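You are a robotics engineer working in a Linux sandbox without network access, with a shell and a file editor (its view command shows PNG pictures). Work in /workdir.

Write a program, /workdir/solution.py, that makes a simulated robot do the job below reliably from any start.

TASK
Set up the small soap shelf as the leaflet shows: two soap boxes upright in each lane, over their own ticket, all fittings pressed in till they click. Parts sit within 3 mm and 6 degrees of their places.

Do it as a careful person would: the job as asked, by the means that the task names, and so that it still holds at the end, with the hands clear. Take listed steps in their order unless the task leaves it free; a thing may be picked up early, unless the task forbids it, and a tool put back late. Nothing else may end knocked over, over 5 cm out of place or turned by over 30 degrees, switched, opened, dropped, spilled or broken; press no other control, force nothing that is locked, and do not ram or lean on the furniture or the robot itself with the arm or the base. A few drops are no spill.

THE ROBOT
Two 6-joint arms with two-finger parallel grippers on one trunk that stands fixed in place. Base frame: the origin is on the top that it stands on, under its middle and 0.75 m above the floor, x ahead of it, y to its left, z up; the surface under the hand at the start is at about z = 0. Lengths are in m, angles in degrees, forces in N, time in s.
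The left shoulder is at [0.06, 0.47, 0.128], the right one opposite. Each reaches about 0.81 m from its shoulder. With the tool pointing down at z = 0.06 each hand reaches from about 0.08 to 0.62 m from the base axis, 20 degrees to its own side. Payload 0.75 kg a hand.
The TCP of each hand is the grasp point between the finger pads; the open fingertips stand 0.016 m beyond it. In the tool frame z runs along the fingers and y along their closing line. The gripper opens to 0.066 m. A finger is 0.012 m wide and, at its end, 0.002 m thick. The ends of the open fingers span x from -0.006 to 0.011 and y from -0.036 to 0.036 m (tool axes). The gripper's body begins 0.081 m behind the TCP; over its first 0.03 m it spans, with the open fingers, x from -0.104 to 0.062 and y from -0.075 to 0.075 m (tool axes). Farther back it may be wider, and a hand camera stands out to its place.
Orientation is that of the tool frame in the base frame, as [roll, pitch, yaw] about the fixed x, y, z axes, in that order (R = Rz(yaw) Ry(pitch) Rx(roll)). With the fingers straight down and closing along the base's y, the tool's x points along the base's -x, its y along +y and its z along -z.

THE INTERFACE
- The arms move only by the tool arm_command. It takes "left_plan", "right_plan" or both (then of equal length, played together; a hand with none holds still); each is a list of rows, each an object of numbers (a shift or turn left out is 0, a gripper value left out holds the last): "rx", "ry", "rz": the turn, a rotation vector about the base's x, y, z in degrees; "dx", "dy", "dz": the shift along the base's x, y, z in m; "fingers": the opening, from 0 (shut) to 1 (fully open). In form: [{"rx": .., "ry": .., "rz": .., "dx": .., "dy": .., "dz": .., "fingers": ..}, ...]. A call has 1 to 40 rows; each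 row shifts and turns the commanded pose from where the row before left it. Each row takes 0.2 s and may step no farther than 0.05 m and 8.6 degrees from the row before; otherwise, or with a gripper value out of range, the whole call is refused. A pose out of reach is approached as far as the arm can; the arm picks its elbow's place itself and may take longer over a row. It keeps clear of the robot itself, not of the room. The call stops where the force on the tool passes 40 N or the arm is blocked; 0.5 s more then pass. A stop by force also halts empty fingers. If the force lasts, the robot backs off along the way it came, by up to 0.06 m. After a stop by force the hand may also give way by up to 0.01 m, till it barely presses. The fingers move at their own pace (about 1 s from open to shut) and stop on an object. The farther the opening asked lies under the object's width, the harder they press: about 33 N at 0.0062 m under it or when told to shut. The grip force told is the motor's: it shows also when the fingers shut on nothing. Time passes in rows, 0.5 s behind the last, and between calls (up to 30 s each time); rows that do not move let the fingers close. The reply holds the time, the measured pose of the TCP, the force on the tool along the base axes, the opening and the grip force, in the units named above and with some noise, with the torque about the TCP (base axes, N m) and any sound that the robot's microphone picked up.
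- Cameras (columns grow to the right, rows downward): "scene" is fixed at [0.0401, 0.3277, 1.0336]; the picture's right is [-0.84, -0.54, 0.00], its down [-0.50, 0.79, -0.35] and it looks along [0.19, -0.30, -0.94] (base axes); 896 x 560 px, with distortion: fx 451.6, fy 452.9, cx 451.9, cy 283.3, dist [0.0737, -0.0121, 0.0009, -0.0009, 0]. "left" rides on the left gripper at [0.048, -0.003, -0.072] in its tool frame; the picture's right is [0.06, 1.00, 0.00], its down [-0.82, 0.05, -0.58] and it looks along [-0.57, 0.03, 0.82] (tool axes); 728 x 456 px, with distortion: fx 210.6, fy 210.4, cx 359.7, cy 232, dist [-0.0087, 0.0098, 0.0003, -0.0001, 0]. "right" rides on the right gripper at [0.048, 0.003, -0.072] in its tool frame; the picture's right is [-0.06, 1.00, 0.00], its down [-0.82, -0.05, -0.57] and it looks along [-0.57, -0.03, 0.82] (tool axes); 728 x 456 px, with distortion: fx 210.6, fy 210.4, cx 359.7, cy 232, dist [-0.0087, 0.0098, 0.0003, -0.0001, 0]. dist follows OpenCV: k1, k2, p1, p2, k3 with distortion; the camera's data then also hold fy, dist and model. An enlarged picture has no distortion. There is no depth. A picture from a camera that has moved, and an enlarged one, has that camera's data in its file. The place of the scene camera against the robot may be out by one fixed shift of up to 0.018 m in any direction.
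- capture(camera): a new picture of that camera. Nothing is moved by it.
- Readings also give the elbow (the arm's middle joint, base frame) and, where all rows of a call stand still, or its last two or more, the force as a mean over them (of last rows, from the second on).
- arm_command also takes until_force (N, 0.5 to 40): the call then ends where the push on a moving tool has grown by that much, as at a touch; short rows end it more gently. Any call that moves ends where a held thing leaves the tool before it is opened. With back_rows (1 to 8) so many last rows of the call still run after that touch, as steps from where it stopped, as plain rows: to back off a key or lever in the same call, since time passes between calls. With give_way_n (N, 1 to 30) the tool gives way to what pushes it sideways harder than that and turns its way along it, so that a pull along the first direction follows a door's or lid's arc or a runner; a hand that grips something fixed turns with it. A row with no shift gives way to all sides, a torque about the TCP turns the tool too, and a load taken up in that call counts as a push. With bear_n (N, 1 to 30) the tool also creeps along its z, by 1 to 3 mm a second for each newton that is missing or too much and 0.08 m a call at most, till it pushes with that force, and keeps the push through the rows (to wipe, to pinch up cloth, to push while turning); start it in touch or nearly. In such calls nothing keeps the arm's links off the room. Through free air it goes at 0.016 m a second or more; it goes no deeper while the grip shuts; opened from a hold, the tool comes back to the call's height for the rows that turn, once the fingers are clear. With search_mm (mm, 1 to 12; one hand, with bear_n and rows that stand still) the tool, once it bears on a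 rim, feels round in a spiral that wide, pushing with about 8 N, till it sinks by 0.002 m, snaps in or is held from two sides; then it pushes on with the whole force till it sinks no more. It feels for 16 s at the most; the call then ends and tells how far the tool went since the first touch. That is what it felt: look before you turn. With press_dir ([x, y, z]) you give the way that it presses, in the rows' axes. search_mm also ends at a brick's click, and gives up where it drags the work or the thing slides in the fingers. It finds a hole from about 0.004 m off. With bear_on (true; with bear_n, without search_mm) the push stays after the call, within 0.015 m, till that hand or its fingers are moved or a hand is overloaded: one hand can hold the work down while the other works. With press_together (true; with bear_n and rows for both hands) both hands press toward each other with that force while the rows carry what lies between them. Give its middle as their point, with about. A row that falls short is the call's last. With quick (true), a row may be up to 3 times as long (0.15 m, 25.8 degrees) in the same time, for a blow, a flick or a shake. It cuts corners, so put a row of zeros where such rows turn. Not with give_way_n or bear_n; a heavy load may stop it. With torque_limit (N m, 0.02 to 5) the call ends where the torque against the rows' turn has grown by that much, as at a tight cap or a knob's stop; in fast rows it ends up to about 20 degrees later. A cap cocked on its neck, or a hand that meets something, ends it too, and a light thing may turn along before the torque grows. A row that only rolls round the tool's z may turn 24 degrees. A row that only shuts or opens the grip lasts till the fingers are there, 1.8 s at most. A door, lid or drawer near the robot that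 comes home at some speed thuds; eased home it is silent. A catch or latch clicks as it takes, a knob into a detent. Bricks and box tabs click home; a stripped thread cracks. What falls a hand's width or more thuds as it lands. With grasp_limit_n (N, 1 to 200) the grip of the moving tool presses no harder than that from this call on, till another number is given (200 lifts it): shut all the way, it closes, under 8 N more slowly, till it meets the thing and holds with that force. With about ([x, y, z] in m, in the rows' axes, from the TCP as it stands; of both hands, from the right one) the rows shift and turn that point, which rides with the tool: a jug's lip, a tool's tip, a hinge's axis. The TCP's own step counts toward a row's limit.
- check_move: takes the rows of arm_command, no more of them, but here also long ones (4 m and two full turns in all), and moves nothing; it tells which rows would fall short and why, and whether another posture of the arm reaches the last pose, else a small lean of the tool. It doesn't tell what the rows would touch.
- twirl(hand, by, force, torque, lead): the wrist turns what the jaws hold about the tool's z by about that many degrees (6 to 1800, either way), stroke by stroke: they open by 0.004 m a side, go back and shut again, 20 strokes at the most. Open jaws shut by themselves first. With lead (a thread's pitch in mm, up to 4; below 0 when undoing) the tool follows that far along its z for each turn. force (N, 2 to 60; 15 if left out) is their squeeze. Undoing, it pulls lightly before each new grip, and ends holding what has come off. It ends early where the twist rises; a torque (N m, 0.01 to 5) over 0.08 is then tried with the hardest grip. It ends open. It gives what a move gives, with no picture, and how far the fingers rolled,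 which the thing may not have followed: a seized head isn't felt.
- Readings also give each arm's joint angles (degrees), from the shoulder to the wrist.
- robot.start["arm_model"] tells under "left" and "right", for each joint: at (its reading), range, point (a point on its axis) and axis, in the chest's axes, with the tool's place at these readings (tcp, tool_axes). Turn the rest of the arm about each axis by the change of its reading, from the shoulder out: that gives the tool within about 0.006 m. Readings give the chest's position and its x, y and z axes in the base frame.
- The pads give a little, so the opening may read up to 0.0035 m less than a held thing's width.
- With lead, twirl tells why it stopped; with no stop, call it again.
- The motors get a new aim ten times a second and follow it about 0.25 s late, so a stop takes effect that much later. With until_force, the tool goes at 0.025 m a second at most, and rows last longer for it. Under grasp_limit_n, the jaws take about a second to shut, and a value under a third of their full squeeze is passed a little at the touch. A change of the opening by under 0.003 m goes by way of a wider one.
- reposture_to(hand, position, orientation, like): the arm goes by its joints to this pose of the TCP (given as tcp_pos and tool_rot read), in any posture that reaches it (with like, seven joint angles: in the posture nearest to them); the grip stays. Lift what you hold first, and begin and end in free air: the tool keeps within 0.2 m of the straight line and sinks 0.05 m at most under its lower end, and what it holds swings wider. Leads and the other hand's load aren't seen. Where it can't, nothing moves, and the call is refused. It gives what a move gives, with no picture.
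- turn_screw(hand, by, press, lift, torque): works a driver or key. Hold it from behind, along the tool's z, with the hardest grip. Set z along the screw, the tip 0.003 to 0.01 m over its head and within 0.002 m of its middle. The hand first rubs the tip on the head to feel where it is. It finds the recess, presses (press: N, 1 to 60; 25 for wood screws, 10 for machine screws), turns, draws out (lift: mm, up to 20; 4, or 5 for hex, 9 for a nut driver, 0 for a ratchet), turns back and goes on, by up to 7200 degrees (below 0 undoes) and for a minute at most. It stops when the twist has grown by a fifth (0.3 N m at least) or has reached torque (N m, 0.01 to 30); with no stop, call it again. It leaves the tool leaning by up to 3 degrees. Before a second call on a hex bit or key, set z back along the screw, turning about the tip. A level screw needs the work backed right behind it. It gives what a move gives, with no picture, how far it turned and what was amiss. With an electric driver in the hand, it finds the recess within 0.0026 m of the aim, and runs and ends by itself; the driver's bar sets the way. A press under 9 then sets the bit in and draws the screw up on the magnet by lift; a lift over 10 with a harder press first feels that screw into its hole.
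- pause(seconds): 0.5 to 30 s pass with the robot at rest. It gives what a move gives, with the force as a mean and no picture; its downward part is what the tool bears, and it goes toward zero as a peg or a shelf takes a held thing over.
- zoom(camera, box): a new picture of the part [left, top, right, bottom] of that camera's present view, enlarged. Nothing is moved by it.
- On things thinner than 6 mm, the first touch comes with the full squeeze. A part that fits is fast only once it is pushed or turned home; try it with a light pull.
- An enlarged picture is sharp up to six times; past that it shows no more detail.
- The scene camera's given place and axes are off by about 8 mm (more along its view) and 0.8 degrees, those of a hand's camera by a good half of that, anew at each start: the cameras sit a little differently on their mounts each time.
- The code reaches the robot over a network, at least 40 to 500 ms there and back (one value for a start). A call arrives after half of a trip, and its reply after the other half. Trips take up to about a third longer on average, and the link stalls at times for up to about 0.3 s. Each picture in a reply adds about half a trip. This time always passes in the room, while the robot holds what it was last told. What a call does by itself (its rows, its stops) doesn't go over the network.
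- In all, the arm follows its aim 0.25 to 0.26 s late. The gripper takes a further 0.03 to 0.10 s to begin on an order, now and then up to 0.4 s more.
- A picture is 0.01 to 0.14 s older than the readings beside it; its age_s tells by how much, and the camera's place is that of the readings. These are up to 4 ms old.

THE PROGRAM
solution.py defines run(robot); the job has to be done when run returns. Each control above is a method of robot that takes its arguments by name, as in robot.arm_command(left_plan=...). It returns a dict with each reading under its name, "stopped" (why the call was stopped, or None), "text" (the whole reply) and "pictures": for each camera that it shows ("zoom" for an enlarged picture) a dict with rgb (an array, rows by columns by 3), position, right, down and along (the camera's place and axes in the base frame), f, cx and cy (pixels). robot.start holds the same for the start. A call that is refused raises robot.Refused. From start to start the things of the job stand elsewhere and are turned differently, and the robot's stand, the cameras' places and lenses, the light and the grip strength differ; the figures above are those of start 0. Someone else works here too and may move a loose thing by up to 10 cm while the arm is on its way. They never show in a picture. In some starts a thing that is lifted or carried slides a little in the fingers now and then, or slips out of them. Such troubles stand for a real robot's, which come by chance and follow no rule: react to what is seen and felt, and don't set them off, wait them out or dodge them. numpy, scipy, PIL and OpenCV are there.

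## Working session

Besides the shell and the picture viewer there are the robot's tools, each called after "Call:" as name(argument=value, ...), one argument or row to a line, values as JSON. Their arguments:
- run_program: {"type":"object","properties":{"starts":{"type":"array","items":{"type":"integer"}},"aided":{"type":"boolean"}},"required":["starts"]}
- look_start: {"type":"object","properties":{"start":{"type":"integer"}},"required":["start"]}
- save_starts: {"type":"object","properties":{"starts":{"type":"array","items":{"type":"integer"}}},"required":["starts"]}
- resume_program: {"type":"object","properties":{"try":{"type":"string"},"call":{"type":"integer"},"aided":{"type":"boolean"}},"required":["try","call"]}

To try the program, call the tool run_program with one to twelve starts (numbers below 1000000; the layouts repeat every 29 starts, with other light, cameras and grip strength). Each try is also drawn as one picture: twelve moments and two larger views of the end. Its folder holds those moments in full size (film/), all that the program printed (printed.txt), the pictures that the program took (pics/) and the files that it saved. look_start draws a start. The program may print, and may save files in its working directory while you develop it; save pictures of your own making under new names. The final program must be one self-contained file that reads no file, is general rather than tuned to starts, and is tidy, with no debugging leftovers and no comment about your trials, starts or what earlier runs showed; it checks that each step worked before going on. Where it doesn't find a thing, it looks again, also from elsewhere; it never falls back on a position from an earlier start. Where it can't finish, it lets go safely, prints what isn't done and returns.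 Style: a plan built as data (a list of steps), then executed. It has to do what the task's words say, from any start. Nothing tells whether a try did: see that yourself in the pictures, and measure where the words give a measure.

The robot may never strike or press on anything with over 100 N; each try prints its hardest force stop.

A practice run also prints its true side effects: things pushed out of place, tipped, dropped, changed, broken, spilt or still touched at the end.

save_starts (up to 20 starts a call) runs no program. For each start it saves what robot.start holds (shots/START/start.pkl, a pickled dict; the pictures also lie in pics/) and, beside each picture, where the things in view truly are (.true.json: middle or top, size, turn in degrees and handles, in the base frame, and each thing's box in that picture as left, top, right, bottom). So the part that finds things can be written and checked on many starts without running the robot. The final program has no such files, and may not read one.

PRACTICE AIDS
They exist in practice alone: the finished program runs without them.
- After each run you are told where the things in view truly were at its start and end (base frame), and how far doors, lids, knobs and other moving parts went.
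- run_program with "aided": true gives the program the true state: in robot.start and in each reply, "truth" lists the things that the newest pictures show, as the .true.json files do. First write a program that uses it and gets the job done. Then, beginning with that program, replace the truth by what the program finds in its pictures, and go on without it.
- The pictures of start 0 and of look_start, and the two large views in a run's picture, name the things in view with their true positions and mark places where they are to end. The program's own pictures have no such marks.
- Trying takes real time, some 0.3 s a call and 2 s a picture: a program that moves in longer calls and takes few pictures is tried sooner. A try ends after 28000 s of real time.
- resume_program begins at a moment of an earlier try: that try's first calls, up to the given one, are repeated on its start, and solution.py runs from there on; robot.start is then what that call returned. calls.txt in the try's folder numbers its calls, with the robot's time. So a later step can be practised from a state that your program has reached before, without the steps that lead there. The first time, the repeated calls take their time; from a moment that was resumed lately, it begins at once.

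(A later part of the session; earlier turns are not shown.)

View /tmp/m.jpg

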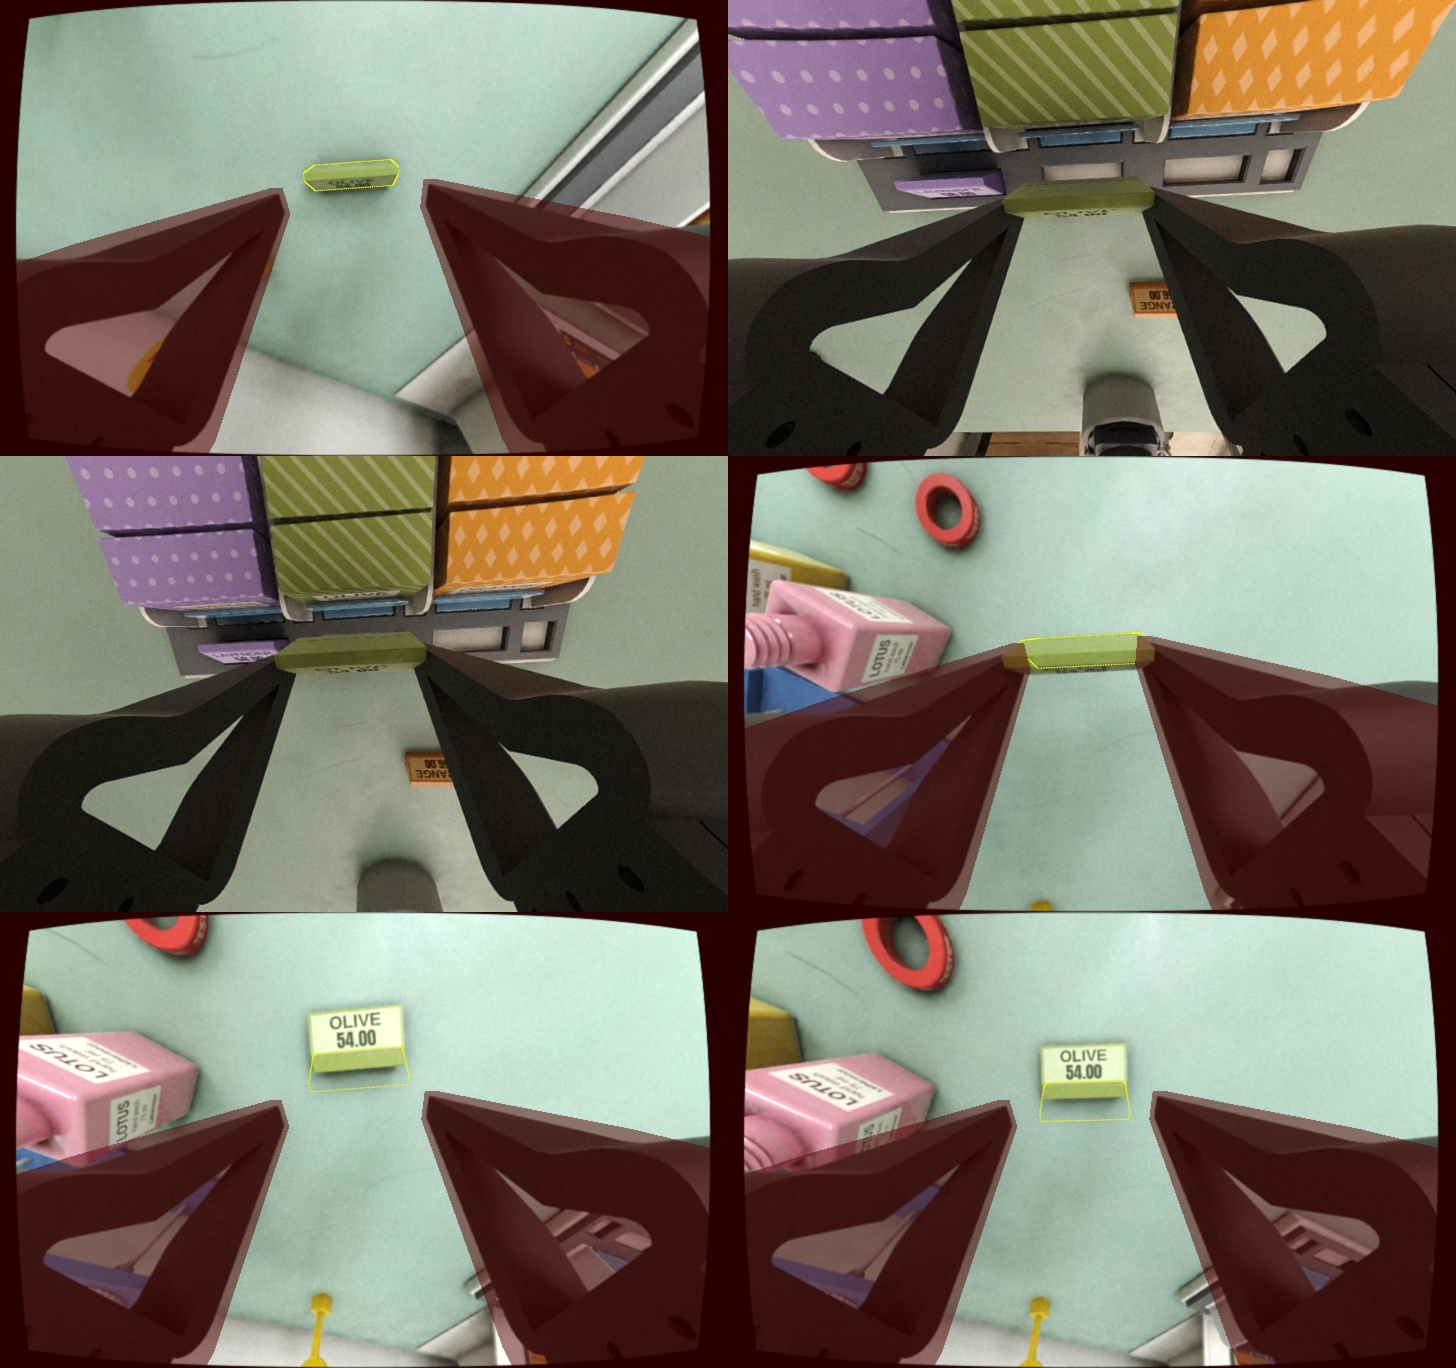

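```bash
cd /workdir; wc -l src/*; cat src/0_head.txt src/a_geometry.py src/b_parts.py
```

```text
     7 src/0_head.txt
   225 src/a_geometry.py
   187 src/b_parts.py
   284 src/c_vision.py
   242 src/d_arm.py
    72 src/e_base.py
   202 src/f_find.py
   134 src/g_world.py
   387 src/h_plan.py
   479 src/i_job.py
  2219 total
"""Sets up the small soap shelf as the leaflet shows.

PLAN lists the steps. The hand cameras find the base, which also calibrates the arms, and then the
parts. Each part is taken by whichever hand suits it, by way of a stop on the table where need be,
and is measured again in the fingers above its place. A fitting counts once it has clicked, a box
once it is seen to stand in its lane. After any trouble the hand gets clear, looks and tries again.
"""
import copy
import functools
import itertools
import math
import re
from dataclasses import dataclass

import cv2
import numpy as np
from scipy.ndimage import label
from scipy.optimize import least_squares
from scipy.spatial import ConvexHull, cKDTree
from scipy.spatial.transform import Rotation

MM = 1e-3
DEG = np.pi / 180


# ---------------------------------------------------------------- poses (4 x 4 matrices)

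def pose(position=(0, 0, 0), rotation=None):
    out = np.eye(4)
    out[:3, 3] = position
    if rotation is not None:
        out[:3, :3] = rotation
    return out


def rot_x(a):
    return np.array([[1, 0, 0], [0, np.cos(a), -np.sin(a)], [0, np.sin(a), np.cos(a)]])


def rot_y(a):
    return np.array([[np.cos(a), 0, np.sin(a)], [0, 1, 0], [-np.sin(a), 0, np.cos(a)]])


def rot_z(a):
    return np.array([[np.cos(a), -np.sin(a), 0], [np.sin(a), np.cos(a), 0], [0, 0, 1]])


def flat(x, y, yaw=0.0, z=0.0):
    return pose((x, y, z), rot_z(yaw))


def inverse(p):
    return pose(-p[:3, :3].T @ p[:3, 3], p[:3, :3].T)


def apply(p, points):
    return np.asarray(points) @ p[:3, :3].T + p[:3, 3]


def from_twist(t):
    """The pose that shifts by t[:3] and turns by the rotation vector t[3:]."""
    return pose(t[:3], cv2.Rodrigues(np.array(t[3:], float))[0])


def to_twist(p):
    return np.concatenate([p[:3, 3], rotation_vector(p[:3, :3])])


def rotation_vector(r):
    axis = np.array([r[2, 1] - r[1, 2], r[0, 2] - r[2, 0], r[1, 0] - r[0, 1]]) / 2
    sine, cosine = math.sqrt(axis @ axis), (r[0, 0] + r[1, 1] + r[2, 2] - 1) / 2
    if cosine < -0.9:
        return Rotation.from_matrix(r).as_rotvec()
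    return axis * math.atan2(sine, cosine) / max(sine, 1e-15)


def turn_between(a, b):
    """The rotation vector, in the common frame, that turns pose a into pose b."""
    return rotation_vector(b[:3, :3] @ a[:3, :3].T)


def between(a, b, share):
    return a @ from_twist(to_twist(inverse(a) @ b) * share)


def yaw_of(p):
    return np.arctan2(p[1, 0], p[0, 0])


def wrap(a):
    return (a + np.pi) % (2 * np.pi) - np.pi


def unit(v):
    return v / np.maximum(np.linalg.norm(v, axis=-1, keepdims=True), 1e-12)


def shifted(p, shift):
    return pose(p[:3, 3] + shift, p[:3, :3])


def raised(p, height):
    return shifted(p, (0, 0, height))


def apart(a, b):
    """Distance and angle between two poses."""
    t = to_twist(inverse(a) @ b)
    return np.linalg.norm(t[:3]), np.linalg.norm(t[3:])


# ---------------------------------------------------------------- solids

class Solid:
    """The convex hull of some corners (mm), with edges rounded by a radius (mm)."""

    def __init__(self, corners, rounding=0.0):
        self.corners = np.array(corners, float) * MM
        self.rounding = rounding * MM
        hull = ConvexHull(self.corners)
        _, first, face = np.unique(np.round(hull.equations * [1, 1, 1, 100], 4) + 0.0, axis=0,
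                                   return_index=True, return_inverse=True)
        face = face.ravel()
        self.normals, self.offsets = hull.equations[first, :3], hull.equations[first, 3]
        self.edges = []
        for i, others in enumerate(hull.neighbors):
            for k, j in enumerate(others):
                if j > i and face[i] != face[j]:
                    a, b = self.corners[np.delete(hull.simplices[i], k)]
                    self.edges.append((a, b, self.normals[face[i]], self.normals[face[j]]))

    def distance(self, points):
        """A lower bound of each point's distance from the solid; negative inside."""
        return (points @ self.normals.T + self.offsets).max(-1)

    def entry(self, origin, rays, grow=0.0):
        """How far along each ray (in lengths of it) the solid begins; inf for a miss."""
        rate = rays @ self.normals.T
        rate = np.where(np.abs(rate) < 1e-12, 1e-12, rate)
        at = -(self.normals @ origin + self.offsets - grow) / rate
        enter = np.where(rate < 0, at, -np.inf).max(1)
        leave = np.where(rate > 0, at, np.inf).min(1)
        return np.where((enter < leave) & (leave > 0), enter, np.inf)


def block(xs, ys, zs, rounding=0.0):
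    return Solid(list(itertools.product(xs, ys, zs)), rounding)


def prism(profile, span, axis, rounding=0.0):
    """A profile in the two other axes, drawn along one axis."""
    return Solid([np.insert(np.array(p, float), axis, s) for p in profile for s in span], rounding)


def arc(centre, radius, begin, end, count):
    a = np.linspace(begin, end, count) * DEG
    return [tuple(p) for p in np.c_[np.cos(a), np.sin(a)] * radius + centre]


def both(half):
    return -half, half


class Shape:
    """A rigid thing made of solids."""

    def __init__(self, solids, spacing=1.5 * MM):
        self.solids = solids
        self.corners = np.vstack([s.corners for s in solids])
        self.middle = (self.corners.min(0) + self.corners.max(0)) / 2
        self.half = self.corners.max(0) - self.middle
        self.radius = np.linalg.norm(self.corners - self.middle, axis=1).max()
        samples = []
        for solid in solids:
            for a, b, na, nb in solid.edges:
                count = int(np.linalg.norm(b - a) / spacing + 0.5)
                for k in range(count):
                    samples.append(np.r_[a + (b - a) * (k + 0.5) / count, unit(b - a), na, nb,
                                         solid.rounding])
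        self.samples = np.array(samples)
        self.points = np.vstack([self.corners, self.samples[:, :3]])

    def distance(self, points):
        return np.min([s.distance(points) for s in self.solids], axis=0)

    def nearest(self, points, far):
        """The distance of the nearest of some points, up to far."""
        near = points[(np.abs(points - self.middle) < self.half + far).all(1)]
        return min(self.distance(near).min(), far) if len(near) else far

    def entry(self, origin, rays, grow=0.0):
        return np.min([s.entry(origin, rays, grow) for s in self.solids], axis=0)

    def rests(self):
        """The poses in which it can lie on the table, the upright one first."""
        low, high = self.corners.min(0), self.corners.max(0)
        cells = np.stack(np.meshgrid(*(np.arange(a + MM / 2, b, MM) for a, b in zip(low, high))), -1)
        cells = cells.reshape(-1, 3)
        centre = cells[self.distance(cells) < 0].mean(0)
        hull, found = Solid(self.corners / MM), []
        for down, offset in sorted(zip(hull.normals, hull.offsets), key=lambda face: face[0][2]):
            height = -offset - down @ centre
            across = unit(np.cross(down, np.eye(3)[np.abs(down).argmin()]))
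            axes = np.array([across, np.cross(across, down), -down])
            foot = centre + down * height + np.array(arc((0, 0), 0.2 * height, 0, 315, 8)) @ axes[:2]
            if hull.distance(foot).max() < 0.05 * MM:
                found.append(pose(-axes @ (centre + down * height), axes) if found else np.eye(4))
        return found

    def outline(self, eye):
        """Points on the silhouette seen from eye, and the outward direction at each."""
        sight = eye - self.samples[:, :3]
        rim = (self.samples[:, 6:9] * sight).sum(1) * (self.samples[:, 9:12] * sight).sum(1) < 0
        point, along, na, nb, rounding = np.split(self.samples[rim], (3, 6, 9, 12), axis=1)
        out = unit(np.cross(along, sight[rim]))
        out *= np.sign((out * (na + nb)).sum(1))[:, None]
        point = point + rounding * (out - (na + nb) / (1 + (na * nb).sum(1))[:, None])
        shown = self.entry(eye, point - eye) > 1 - 2.5 * MM / np.linalg.norm(point - eye, axis=1)
        keep = shown & np.isinf(self.entry(eye, point + out * 0.9 * MM - eye))
        return point[keep], out[keep]


def gap(first, second, far=0.03):
    """About how far apart two placed shapes are, up to far; negative where they overlap."""
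    least = far
    for (shape, placed), (other, where) in ((first, second), (second, first)):
        relative = inverse(where) @ placed
        if np.linalg.norm(apply(relative, shape.middle) - other.middle) > shape.radius + other.radius + far:
            break
        least = min(least, other.nearest(apply(relative, shape.points), far))
    return least
# ---------------------------------------------------------------- the kit (mm)
# Each part has its origin under its middle and its front toward -y; so has the base.

@dataclass(frozen=True)
class Grip:
    axis: int               # of the part, along which the fingers close
    tips: tuple             # where the middle between the fingertips goes
    width: float            # of the part there
    opening: float          # of the fingers on the way in
    cost: float = 0.0
    along: tuple = (0, 0, -1)       # how the fingers point, give or take a tilt

    @property
    def least(self):
        """The opening under which shut fingers are empty."""
        return self.width - min(4, 0.8 * self.width)


@dataclass(frozen=True, eq=False)
class Kind:
    name: str
    colour: str
    count: int
    shape: Shape
    grips: list
    two_faced: bool         # whether it is the same after half a turn

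    def traces(self, eye):
        return [(*self.shape.outline(eye), self.colour)]

    @property
    def height(self):
        return self.shape.corners[:, 2].max() / MM

    def rests(self):
        """The ways in which it can lie that look different."""
        found = []
        for rest in self.shape.rests:
            up = rest[2, :3]
            twins = [up * (-1, -1, 1)] * self.two_faced + [-up] * (len(self.shape.corners) == 8)
            if not any(np.allclose(twin, other[2, :3], atol=0.01) for twin in twins for other in found):
                found.append(rest)
        return found


@dataclass(eq=False)
class Thing:
    kind: Kind
    pose: np.ndarray
    fitted: bool = False    # whether it is in its place on the shelf

    @property
    def body(self):
        return self.kind.shape, self.pose

    @property
    def middle(self):
        return apply(self.pose, self.kind.shape.middle)

    @property
    def upright(self):
        return self.pose[2, 2] > 0.99


ROUND = 0.6
LANES = {"lavender": -84, "olive": 0, "orange": 84}
DIVIDER = Kind(
    "divider", "white", 4,
    Shape([block(both(7), both(58), (0, 7), ROUND),
           prism([(-58, 6), (58, 6)] + arc((48, 36), 10, 0, 90, 4) + arc((-48, 36), 10, 90, 180, 4),
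                 both(1.5), 0, ROUND)]),
    [Grip(0, (0, y, 18), 3, 22, abs(y) / 30) for y in (0, -15, 15, -30, 30)], True)
FENCE = Kind(
    "front fence", "blue", 3,
    Shape([block(both(26), both(7), (0, 7), ROUND), block(both(34), both(1.5), (7, 27), ROUND)]),
    [Grip(1, (x, 0, 11), 3, 22, abs(x) / 15) for x in (0, -12, 12)], True)
STOP = Kind(
    "back stop", "red", 3,
    Shape([block(both(22), both(14), (0, 7), ROUND), block(both(22), (-14, -11), (6, 56), ROUND),
           prism([(-12, 6), (14, 6), (14, 40), (-12, 53)], both(2), 0, ROUND)]),
    [Grip(0, (0, 7.5, 29), 4, 20), Grip(0, (0, 9, 37), 4, 20, 0.5), Grip(1, (0, 0, 26), 28, 46, 1.5),
     Grip(1, (-14, -12.5, 40), 3, 22, 1.5), Grip(1, (14, -12.5, 40), 3, 22, 1.5)], False)
FLAG = Kind(
    "flag", "yellow", 1,
    Shape([block(both(10), both(10), (0, 18), ROUND), block(both(3.9), both(3), (17, 64), ROUND),
           prism(arc((0, 82.5), 21.6, 0, 340, 18), both(1.5), 1)]),
    [Grip(1, (0, 0, 24), 6, 22), Grip(1, (0, 0, 36), 6, 24, 2.5), Grip(1, (0, 0, 50), 6, 24, 4),
     Grip(0, (0, 0, 10), 20, 58, 3)], True)
BOXES = {colour: Kind(
    colour + " box", colour, 2, Shape([block(both(37.8), both(14.8), (0, 51.9), ROUND)]),
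    [*(Grip(1, (x, 0, z), 30, 46, abs(x) / 12 + (z - 30) / 20) for x in (0, -12, 12) for z in (30, 38)),
     *(Grip(1, (x, 0, 40), 30, 38, 4 + abs(x) / 14) for x in (0, -28, 28)),
     Grip(1, (0, 0, 22), 30, 46, 0, (0, 0, 1)),
     *(Grip(2, (0, 0, 26), 52, 66, 0, (0, y, 0)) for y in (-1, 1))], True) for colour in LANES}
TICKETS = {colour: Kind(
    colour + " ticket", colour, 1,
    Shape([prism([(-8, 0), (8, 0), (8, 31), (3, 31), (-8, 9)], both(27), 0, ROUND)]),
    [Grip(0, (0, 1, 12), 54, 66), *(Grip(1, (x, 0, 5), 16, 32, 2) for x in (0, -15, 15))], False) for colour in LANES}
KINDS = [*BOXES.values(), DIVIDER, FLAG, STOP, FENCE, *TICKETS.values()]

FLOOR, SEAT, DECK, CHAMFER = 13, 14, 21, 2.5
PLATE = Shape([block(both(152), both(82), (FLOOR, DECK))], spacing=4 * MM)
BASE = Shape([block(both(156), both(86), (0, FLOOR)), *PLATE.solids], spacing=4 * MM)


# ---------------------------------------------------------------- the plan, as the leaflet shows it

@dataclass(frozen=True, eq=False)
class Step:
    kind: Kind
    place: tuple            # of the part in the base's frame
    slot: tuple             # width and length of the slot that it clicks into, if any
    way: list               # poses that lead it there, in the frame of that place
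    release: float = None   # by how much the fingers open, if not as wide as they came
    pull: list = ()         # where a fingertip goes after that, to draw the part up from behind

    @property
    def seat(self):
        return pose(np.array(self.place) * MM)

    def opening(self, grip):
        return grip.width + self.release if self.release else grip.opening

    def __str__(self):
        return f"the {self.kind.name} at {self.place[0]}, {self.place[1]} mm on the base"


def way(*stops):
    return [pose(np.array((0, back, up)) * MM) for back, up in stops]


# There is no room for a finger between two boxes: the rear one goes in leaning back on its heel,
# a little behind its place, and is then drawn forward.
ON_HEEL = pose((0, 17.5 * MM, 0), rot_x(-12 * DEG)) @ pose((0, -15 * MM, 0))
FROM_ABOVE = way((0, 52), (-0.4, 20), (-0.4, 11), (-0.4, 0))
FROM_BEHIND = way((10, 66), (9, 22), (-0.3, 11), (0, 0))
INTO_LANE = way((4.5, 60), (4.5, 44), (4.5, 30), (4, 15), (-0.3, 8), (-0.3, 0))
LEANING = [ON_HEEL @ stop for stop in way((0, 62), (0, 46), (0, 28), (0, 10), (0, 0))]
FORWARD = way((32, 58), (30, 43), (20, 42.5), (15.3, 42.5), (21, 45))

PLAN = [
    *(Step(DIVIDER, (u, 14, SEAT), (15, 117), FROM_ABOVE) for u in (-126, -42, 42, 126)),
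    *(Step(FENCE, (u, -36, SEAT), (53, 15), FROM_ABOVE) for u in LANES.values()),
    *(Step(BOXES[colour], (u, -18, DECK), None, INTO_LANE, 8) for colour, u in LANES.items()),
    *(Step(BOXES[colour], (u, 13.5, DECK), None, LEANING, 4, FORWARD) for colour, u in LANES.items()),
    *(Step(STOP, (u, 44.4, SEAT), (45, 29), FROM_BEHIND, 10) for u in LANES.values()),
    *(Step(TICKETS[colour], (u, -64.7, SEAT), (55, 16.2), FROM_ABOVE) for colour, u in LANES.items()),
    Step(FLAG, (134, -65, SEAT), (21, 21), FROM_ABOVE, 10),
]
SLOTS = [step.place[:2] + step.slot for step in PLAN if step.slot]


# ---------------------------------------------------------------- how the base looks

def slot_outline(slot, eye):
    """The border of what an eye sees of a slot's light floor."""
    middle, half, eye = np.array(slot[:2]), np.array(slot[2:]) / 2, eye / MM
    sides = {}
    for axis, sign in itertools.product((0, 1), (-1, 1)):
        edges = [(middle[axis] + sign * (half[axis] + more), z)
                 for more, z in ((0, FLOOR), (0, DECK - CHAMFER), (CHAMFER, DECK))]
        shade = [eye[axis] + (at - eye[axis]) * (eye[2] - FLOOR) / (eye[2] - z) for at, z in edges]
        inner = int(np.argmin(np.array(shade) * sign))
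        sides[axis, sign] = (*edges[inner], shade[inner])
    spans = [(sides[axis, -1][2], sides[axis, 1][2]) for axis in (0, 1)]
    if min(high - low for low, high in spans) < 4:
        return np.zeros((0, 3)), np.zeros((0, 3))
    points, outs = [], []
    for (axis, sign), (at, z, _) in sides.items():
        low, high = spans[1 - axis]
        run = np.linspace(low + 2, high - 2, int((high - low) / 3.5) + 1)
        point = np.full((len(run), 3), float(z))
        point[:, axis] = at
        point[:, 1 - axis] = eye[1 - axis] + (run - eye[1 - axis]) * (eye[2] - z) / (eye[2] - FLOOR)
        out = unit(np.cross(np.eye(3)[1 - axis], eye - point))
        points.append(point * MM)
        outs.append(out * np.sign(out[:, axis:axis + 1] * sign))
    return np.vstack(points), np.vstack(outs)


def base_traces(slots):
    """The outlines of the base's dark plate and of these empty slots."""
    def traces(eye):
        point, out = PLATE.outline(eye)
        return [(point, -out, "bright")] + [(*slot_outline(slot, eye), "bright") for slot in slots]
    return traces
```

```bash
cd /workdir; cat src/i_job.py | head -420
```

```text
# ---------------------------------------------------------------- the work

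# Postures from which each hand looks over its half of the table: waist, radius, tilt and roll.
SWEEP = [(75, 0.38, 5, 0), (42, 0.42, 15, 0), (20, 0.41, 18, 0), (0, 0.40, 20, 0), (14, 0.45, 0, -90),
         (5, 0.38, 5, -90), (8, 0.28, 0, -90), (15, 0.36, 10, 0), (45, 0.31, 0, 0), (88, 0.31, 0, 0),
         (90, 0.32, 0, 165), (55, 0.33, 0, 165), (15, 0.35, 0, 165)]


@dataclass
class Load:
    arm: Arm
    thing: Thing
    grip: Grip
    pose: np.ndarray        # of the part in the tool's frame
    stop_over: list         # the place on the table that it is bound for, if any, with what that is worth
    chances: int = 4        # how often it may still be offered to its place before it is gripped anew


def centred(held, grip):
    """A part's pose in the hand, moved to where the shut fingers keep it."""
    return shifted(held, (0, -apply(held, np.array(grip.tips) * MM)[1], 0))


class Job:
    def __init__(self, robot):
        self.arms = [Arm(robot, side) for side in ("left", "right")]
        for arm in self.arms:
            arm.gains = white_balance(robot.start["pictures"][arm.side]["rgb"])
        self.world = World()
        self.busy = self.arms[0]    # the arm that worked last
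        self.focus = None           # where to look after some trouble
        self.attempt = []           # the tool's pose that is being tried, if any
        self.load = None
        self.retreat = None         # in a tight place: the pose to go back to, and how wide to open
        self.done = []

    # getting about

    def travel(self, arm, tool, opening=None):
        """Rise, cross over and come down to a pose; the other arm makes room first."""
        for other in self.arms:
            if other is not arm:
                self.park(other)
        self.cross(arm, tool, opening)

    def cross(self, arm, tool, opening=None):
        load = self.load if self.load and self.load.arm is arm else None
        hand = (round(max(arm.opening, opening or 0)), *((load.thing, load.pose) if load else ()))
        up, down = (climb(self.world, arm, end, *hand) for end in (arm.tool, tool))
        if not (up and down):
            raise NoWay(f"no room for the {arm.side} arm above its work")
        arm.go(up[1:] + route(self.world, arm, up[-1], down[-1], *hand) + down[-2::-1], opening)

    def park(self, arm):
        if np.abs(arm.read - PARKED).max() > 8 * DEG:
            self.cross(arm, arm.forward(PARKED + arm.offsets))

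    # looking

    def sweep(self):
        views = []
        for arm in self.arms:
            self.park(arm)
        for arm in self.arms:
            for waist, radius, tilt, roll in SWEEP:
                facing = rot_z(arm.sign * waist * DEG)
                arm.go([arm.posture(pose(arm.shoulder * (1, 1, 0) + facing @ (radius, 0, 0.23),
                                         facing @ rot_y(-tilt * DEG) @ pointing_down(arm.sign * roll * DEG)))],
                       FULL_OPENING)
                views.append(arm.look())
            arm.go([PARKED])
        return views

    def survey(self):
        """Find the base, calibrate both arms by it, then measure all that stands on the table."""
        world, sightings = self.world, []
        for arm in self.arms:
            arm.go([PARKED])
        views = self.sweep()
        world.base = search_base(views)

        def sight(view):
            view.arm.locate(view)
            if (np.linalg.norm(view.pose[:3, 3] - world.base[:3, 3]) < 0.42
                    and len(outline_in(view, base_traces(SLOTS), world.base, ())[0]) > 300):
                known = sum(seen[0].arm is view.arm for seen in sightings)
                fit = locate_base(view, world.base, (36 if known < 4 else 20) * MM)
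                if fit.support > 0.7:
                    sightings.append(sighting(view, fit))
                    world.base = calibrate(self.arms, world.base, sightings)

        for view in sorted(views, key=lambda view: np.linalg.norm(view.pose[:3, 3] - world.base[:3, 3])):
            sight(view)
        for arm in self.arms:
            arm.looked = [view.read + arm.offsets for view, *_ in sightings if view.arm is arm]
            for view in self.look_at(arm, world.base[:3, 3], 6):
                views.append(view)
                sight(view)
            if sum(view.arm is arm for view, *_ in sightings) < 4:
                raise Trouble(f"the {arm.side} hand does not see the base well enough")
        for view in views:
            view.arm.locate(view)
        world.measure_room(views)
        world.things = list(find_things(views, world.fixed, []))
        world.measure_clutter(views)
        self.focus = world.base[:3, 3]

    def take_in(self, views):
        """Forget the loose things that these pictures show to be gone, and add the new ones."""
        world = self.world

        def borne_out(thing, unseen):
            others = [other for other in world.things if other is not thing]
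            return agreement(nearest_views(views, thing.middle), thing, others, unseen)

        world.things = [thing for thing in world.things if thing.fitted or borne_out(thing, 1.0) > 0.6]
        world.carve(views)
        for new in find_changes(views, world.fixed, world.things):
            alike = [thing for thing in world.things if thing.kind is new.kind]
            world.add(new)
            if len(alike) >= new.kind.count:
                world.things.remove(min((thing for thing in alike + [new] if not thing.fitted),
                                        key=lambda thing: borne_out(thing, 0.7)))
        DEV.world(self, views)

    def look_at(self, arm, point, count):
        """Take pictures of a point from some sides that the hand has not seen it from."""
        for q in vantages(self.world, arm, point * (1, 1, 0), count, arm.looked[-12:]):
            arm.looked.append(q)
            try:
                self.travel(arm, arm.forward(q), FULL_OPENING)
            except NoWay:
                continue
            yield arm.look()

    def look_around(self, point):
        """Take in what stands round a point, and look farther while a part is missing."""
        views = []
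        for arms, count in (([self.busy], 4), (self.arms, 5), ([], 0)):
            for arm in arms:
                views += self.look_at(arm, point, count)
            if not arms:
                views += self.sweep()
            self.take_in(views)
            if not wanting(self.world.things):
                return

    def refit(self, view, thing):
        """Fit a thing that rests on something, near where it is thought to be."""
        traces, hiders = thing.kind.traces, self.world.near(thing.middle, thing)
        rise, tilt = (0.6, 0.7) if thing.upright else (2, 3)
        coarse, fine, fits = (21, 12, 3), (6, 3, 1.5), []
        tries = [(0, [fine]), (0, [coarse, fine])]
        for turn, searches in tries + [(np.pi, [coarse, fine])] * (thing.upright and not thing.kind.two_faced):
            guess = thing.pose @ flat(0, 0, turn)
            for reach, swing, step in searches:
                guess = slide_to_edges([view], traces, guess, hiders, reach * MM, swing * DEG, step * MM)
            prior = spread(np.array((8, 8, rise)) * MM, np.array((tilt, tilt, 8)) * DEG, guess[:3, :3])
            fits.append(fit_edges([view], traces, guess, prior, hiders))
        return max(fits, key=lambda fit: fit.support * (fit.count > 20))

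    def measure_load(self, view):
        """See how the part sits between the fingers: as it was gripped, unless it clearly has slid."""
        load = self.load
        hiders = self.world.near(view.tool[:3, 3], load.thing, 0.3)

        def fit_from(held, slide, turn):
            prior = spread(np.array((slide, 0.7, slide)) * MM, np.array((1.5, turn, 1.5)) * DEG, held[:3, :3],
                           apply(inverse(held), TIPS))
            return fit_edges([view], load.thing.kind.traces, view.tool @ held, prior, hiders)

        def merit(fit):
            return fit.count * (1.7 - 0.7 / max(fit.support, 0.01))

        down = unit(view.tool[2, :3] * (-1, 0, -1)) * MM
        broad = load.grip.width > 10        # only then does a slight slide downwards show from above
        fit = fit_from(shifted(load.pose, down * 2), 2.5, 2) if broad else fit_from(load.pose, 0.9, 2)
        for turns, needed in (((0, -8, 8), min(0.8, fit.support + 0.3)), ((-17, 17, -27, 27, -38, 38), 0.94)):
            if fit.support < 0.7:
                slid = max((fit_from(pose(TIPS + down * far, rot_y(turn * DEG)) @ pose(-TIPS) @ load.pose, 2, 4)
                            for far, turn in itertools.product((0, 4.5, 9, -5), turns)), key=merit)
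                if merit(slid) > merit(fit) + 0.25 * slid.count and slid.support > needed:
                    fit = slid
        DEV.held(view, load, fit)
        load.pose = inverse(view.tool) @ fit.pose
        load.thing.pose = fit.pose

    def measure_base(self, view):
        """The base's pose as this picture has it, by the empty slots and the fittings."""
        base = self.world.base
        empty = [step.place[:2] + step.slot for step in PLAN if step.slot and step not in self.done]
        near = self.world.near(base[:3, 3], reach=0.25)
        traces = [outline_in(view, base_traces(empty), base, near)]
        for thing in near:
            if thing.fitted and thing.kind not in BOXES.values():
                point, out, colours = outline_in(view, thing.kind.traces, thing.pose,
                                                 [other for other in near if other is not thing])
                on_base = inverse(base) @ thing.pose
                traces.append((apply(on_base, point), out @ on_base[:3, :3].T, colours))
        prior = spread(0.8 * MM, 0.3 * DEG, about=apply(inverse(base), view.pose[:3, 3]))
        fit = fit_edges([view], lambda eye: traces, base, prior, reaches=(2, 1.2, 0.8))
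        DEV.base(view, self, traces, fit)
        return fit.pose if fit.support > 0.45 and fit.count > 30 else base

    # handling

    def follow(self, arm, tool, within, under=0.0):
        """Move carefully to a pose near things, or a little under it, and make sure that nothing was in the way."""
        for _ in range(4):
            arm.go(arm.line(tool), pace=0.015)
            DEV.moved(arm, tool)
            miss = apply(arm.tool, TIPS) - apply(tool, TIPS)
            if np.linalg.norm(miss[:2]) < within and abs(miss[2] + under / 2) < within + 0.8 * MM + under / 2:
                return
            if miss[2] > 3.5 * MM and arm.force[2] > 7:
                raise Trouble("the hand has met something on its way down")
        if np.linalg.norm(miss) > 5 * MM:
            raise Trouble("something is in the way of the hand")

    def pick(self, move):
        arm, thing, grip = move.arm, move.thing, move.hold.grip
        self.busy, self.focus, self.attempt = arm, thing.middle, move.take[-1:]
        self.travel(arm, move.take[0], FULL_OPENING)
        view = arm.look()
        fit = self.refit(view, thing)
        DEV.seen(view, self, thing, fit)
        shift, turn = apart(thing.pose, fit.pose)
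        change, thing.pose = fit.pose @ inverse(thing.pose), fit.pose
        if fit.support < 0.55 or shift > 12 * MM or turn > 12 * DEG:
            if fit.support < 0.7:
                self.world.things.remove(thing)
            raise Trouble(f"the {thing.kind.name} is not where it was")
        hover, tool = change @ move.take[0], change @ move.take[-1]
        arm.go(arm.line(hover), move.opening, pace=0.02)
        self.retreat, up = (hover, move.opening), unit((move.take[1] - move.take[2])[:3, 3])
        for height, within in ((24, 3), (9, 2.5), (0, 1.8)):
            self.follow(arm, shifted(tool, up * height * MM), within * MM)
        arm.set_fingers(0)
        DEV.gripped(arm, grip)
        if not grip.least < arm.opening < grip.width + 1.5 + (move.opening - grip.opening) * 0.6:
            raise Trouble(f"the fingers did not close on the {thing.kind.name}")
        held = centred(inverse(arm.tool) @ tool @ inverse(move.hold.tool), grip)
        self.load = Load(arm, thing, grip, held, [] if move.step else [(move.way[-1], -2)])
        if arm.opening > grip.width + 1:
            self.load.chances = 0
            raise Trouble(f"the {thing.kind.name} sits askew between the fingers")
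        self.back_off(arm)
        self.attempt = []

    def back_off(self, arm):
        """Leave a tight place the way that the hand came in."""
        if self.retreat:
            (tool, _), self.retreat = self.retreat, None
            first = shifted(arm.tool, (tool[:3, 3] - arm.tool[:3, 3]) * (0, 0, 0.45))
            arm.go(arm.line(first, tool), pace=0.012)

    def put(self, way, step):
        """Set the load down along a way: on the shelf, or without a step on the table."""
        load = self.load
        arm, thing = load.arm, load.thing
        load.chances -= 1
        self.travel(arm, way[0] @ inverse(load.pose))
        view, planned = arm.look(), load.pose
        self.measure_load(view)
        shift, turn = apart(planned @ pose(thing.kind.shape.middle), load.pose @ pose(thing.kind.shape.middle))
        if shift > 5 * MM or turn > 5 * DEG:
            load.chances *= turn < 12 * DEG
            raise Trouble(f"the {thing.kind.name} has slid in the fingers")
        change = self.measure_base(view) @ inverse(self.world.base) if step else np.eye(4)
        tools = [change @ stop @ inverse(load.pose) for stop in way]
        opening = step.opening(load.grip) if step else load.grip.opening
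        self.retreat, self.attempt = (tools[0], opening), tools[-1:]
        for tool in tools[1:-1]:
            self.follow(arm, tool, (1.3 if step else 3) * MM, 1.4 * MM)
        if step and step.slot:
            self.press(arm, tools[-1])
        elif step:
            self.stand(arm, tools, step)
        else:
            self.lower(arm, tools[-1], 12 * MM)
        arm.release(opening)
        DEV.moved(arm, tools[-1], 'released')
        self.load, self.retreat, thing.pose, self.focus = None, None, way[-1], way[-1][:3, 3]
        hold = Hold(load.grip, inverse(load.pose))
        up = thing.pose[:3, 2] if step else np.array([0, 0, 1.0])
        entry = within_reach(arm, shifted(thing.pose, up * rise(thing.kind, thing.pose, hold)), hold.tool)
        arm.go(arm.line(shifted(arm.tool, (way[1] - way[-1])[:3, 3]), entry @ hold.tool), pace=0.012)
        if step:
            thing.pose = self.world.base @ step.seat
            if step.pull:
                self.draw_up(arm, tools[-1][:3, :3], [change @ thing.pose @ stop for stop in step.pull])
            self.confirm(arm, thing, step)
        self.attempt = []
        if max(rest[2, :3] @ thing.pose[2, :3] for rest in thing.kind.shape.rests) < math.cos(5 * DEG):
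            self.world.things.remove(thing)
            raise Trouble(f"the {thing.kind.name} had to be set down on an edge")

    def draw_up(self, arm, axes, stops):
        """Pull a box with the lower finger of the open hand, while the other passes over it."""
        arm.set_fingers(FULL_OPENING)
        self.retreat = (arm.tool, FULL_OPENING)
        tip = TIPS - (0, np.sign(axes[2, 1]) * FULL_OPENING / 2 * MM, 0)
        try:
            for stop in stops:
                self.follow(arm, pose(stop[:3, 3] - axes @ tip, axes), 1.3 * MM)
        except Trouble as trouble:
            print(f"While drawing a box up: {trouble}.")
            arm.relax()
        self.back_off(arm)

    def stand(self, arm, tools, step):
        """Lower a box on to the deck, and again if it lands beside its place."""
        for within in (0.8, 1.0, 1.2, 1.5, np.inf):
            self.lower(arm, tools[-1], 5 * MM)
            across, along = (apply(arm.tool, TIPS) - apply(tools[-1], TIPS)) @ self.world.base[:3, :2] / MM
            if math.hypot(across, along * (0.4 if step.pull else 1)) < within:
                return
            DEV.log("    again")
            for tool in tools[-3:-1]:
                self.follow(arm, tool, 1.3 * MM, 1.4 * MM)

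    def lower(self, arm, tool, within):
        """Bring a part down until it stands."""
        arm.go(arm.line(raised(tool, -MM)), pace=0.008, touching=True)
        DEV.moved(arm, tool)
        for force in (1.5, 3, 4.5):
            height, pressed = arm.tool[2, 3], arm.force[2] > 10
            if not pressed:
                arm.push(tool, force)
            DEV.moved(arm, tool)
            if pressed or height - MM < arm.tool[2, 3] < tool[2, 3] + 2.5 * MM:
                break
        if apart(arm.tool, tool)[0] > within:
            raise Trouble(f"the {self.load.thing.kind.name} does not come down as it should")
        arm.relax(1.0)
        DEV.moved(arm, tool)

    def press(self, arm, tool):
        """Push a fitting home until it clicks."""
        load, arm.clicks = self.load, []
        name = load.thing.kind.name
        enough = 17 if load.thing.kind in TICKETS.values() else 9       # a ticket is a tight fit
        sideways = min(55 / load.grip.tips[2], 3)                       # more would turn it in the fingers
        wiggles, force = [0.7 * sideways, sideways], 2
        arm.go(arm.line(tool), pace=0.008, touching=True)
        DEV.moved(arm, tool)
        for _ in range(10):
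            miss = apply(arm.tool, TIPS) - apply(tool, TIPS)
            aside, high = np.linalg.norm(miss[:2]) / MM, miss[2] / MM
            if arm.clicked or arm.force[2] > 25:
                break
            if aside > 5 or high < -7:
                raise Trouble(f"the {name} gives way instead of going in")
            if wiggles and 2.5 < high < 8.5 and arm.force[2] > enough:
                arm.wiggle(wiggles.pop(0))
                DEV.log("    wiggle")
            elif high > 5 and (arm.force[2] > enough + 5 or aside > 3):
                break
            else:
                arm.push(tool, force)
                force += 4
            DEV.moved(arm, tool)
        if not arm.clicked:
            if high > DECK - SEAT + 1:      # higher than the rim can hold it: it hangs lower than it seemed
                load.pose = centred(shifted(load.pose, -arm.tool[2, :3] * (high - DECK + SEAT + 1) * MM), load.grip)
            raise Trouble(f"the {name} has met the rim of its slot" if high > 5 else f"the {name} does not click")
        arm.relax(2.5)
        DEV.moved(arm, tool)

    def confirm(self, arm, thing, step):
        """A fitting must not have popped out again; a box must be seen to stand in its place."""
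        if step.slot and not arm.clicked:
            raise Trouble(f"the {thing.kind.name} has popped out again")
        if not step.slot:
            arm.set_fingers(FULL_OPENING)
            view, others = arm.look(), self.world.near(thing.middle, thing)
            seen = max(agreement([view], Thing(thing.kind, thing.pose @ flat(0, back * MM)), others)
                       for back in (0, 4, 8))
            DEV.check(view, self, thing, seen)
            if seen < 0.55:
                raise Trouble(f"the {thing.kind.name} does not stand in its place")
        thing.fitted = True
        self.done.append(step)

    def get_clear(self):
        """Stop pushing, notice a lost load, and leave any tight place."""
        arm = self.busy
        arm.relax()
        if self.load and arm.opening < self.load.grip.least:
            self.world.things.remove(self.load.thing)
            self.load, self.focus = None, apply(arm.tool, TIPS)
        if not self.load:
            arm.set_fingers(self.retreat[1] if self.retreat else FULL_OPENING)
        self.back_off(arm)

    def recover(self):
        self.get_clear()
        if not self.load:
            self.look_around(self.focus)

    def choose(self, step):
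        """The next move; it comes closer to things than usual only if there is no other."""
        for self.world.caution in (1.0, 0.7, 0.4):
            move = step is PLAN[0] and early_move(self.world, self.arms)
            if move := move or next_move(self.world, self.arms, step):
                return move
        raise Trouble(f"no {step.kind.name} can be brought to its place")

    def advance(self, step):
        """Make one move towards a step."""
        load = self.load
        if load:
            goes_on = load.thing.kind is step.kind and not load.stop_over and load.chances > 0
            self.put(*ways_on(self.world, load, step if goes_on else None))
        else:
            self.focus = min((thing.middle for thing in self.world.loose if thing.kind is step.kind),
                             key=lambda middle: np.linalg.norm(middle - self.focus), default=self.focus)
            move = self.choose(step)
            DEV.move(self, step, move)
            self.pick(move)
```

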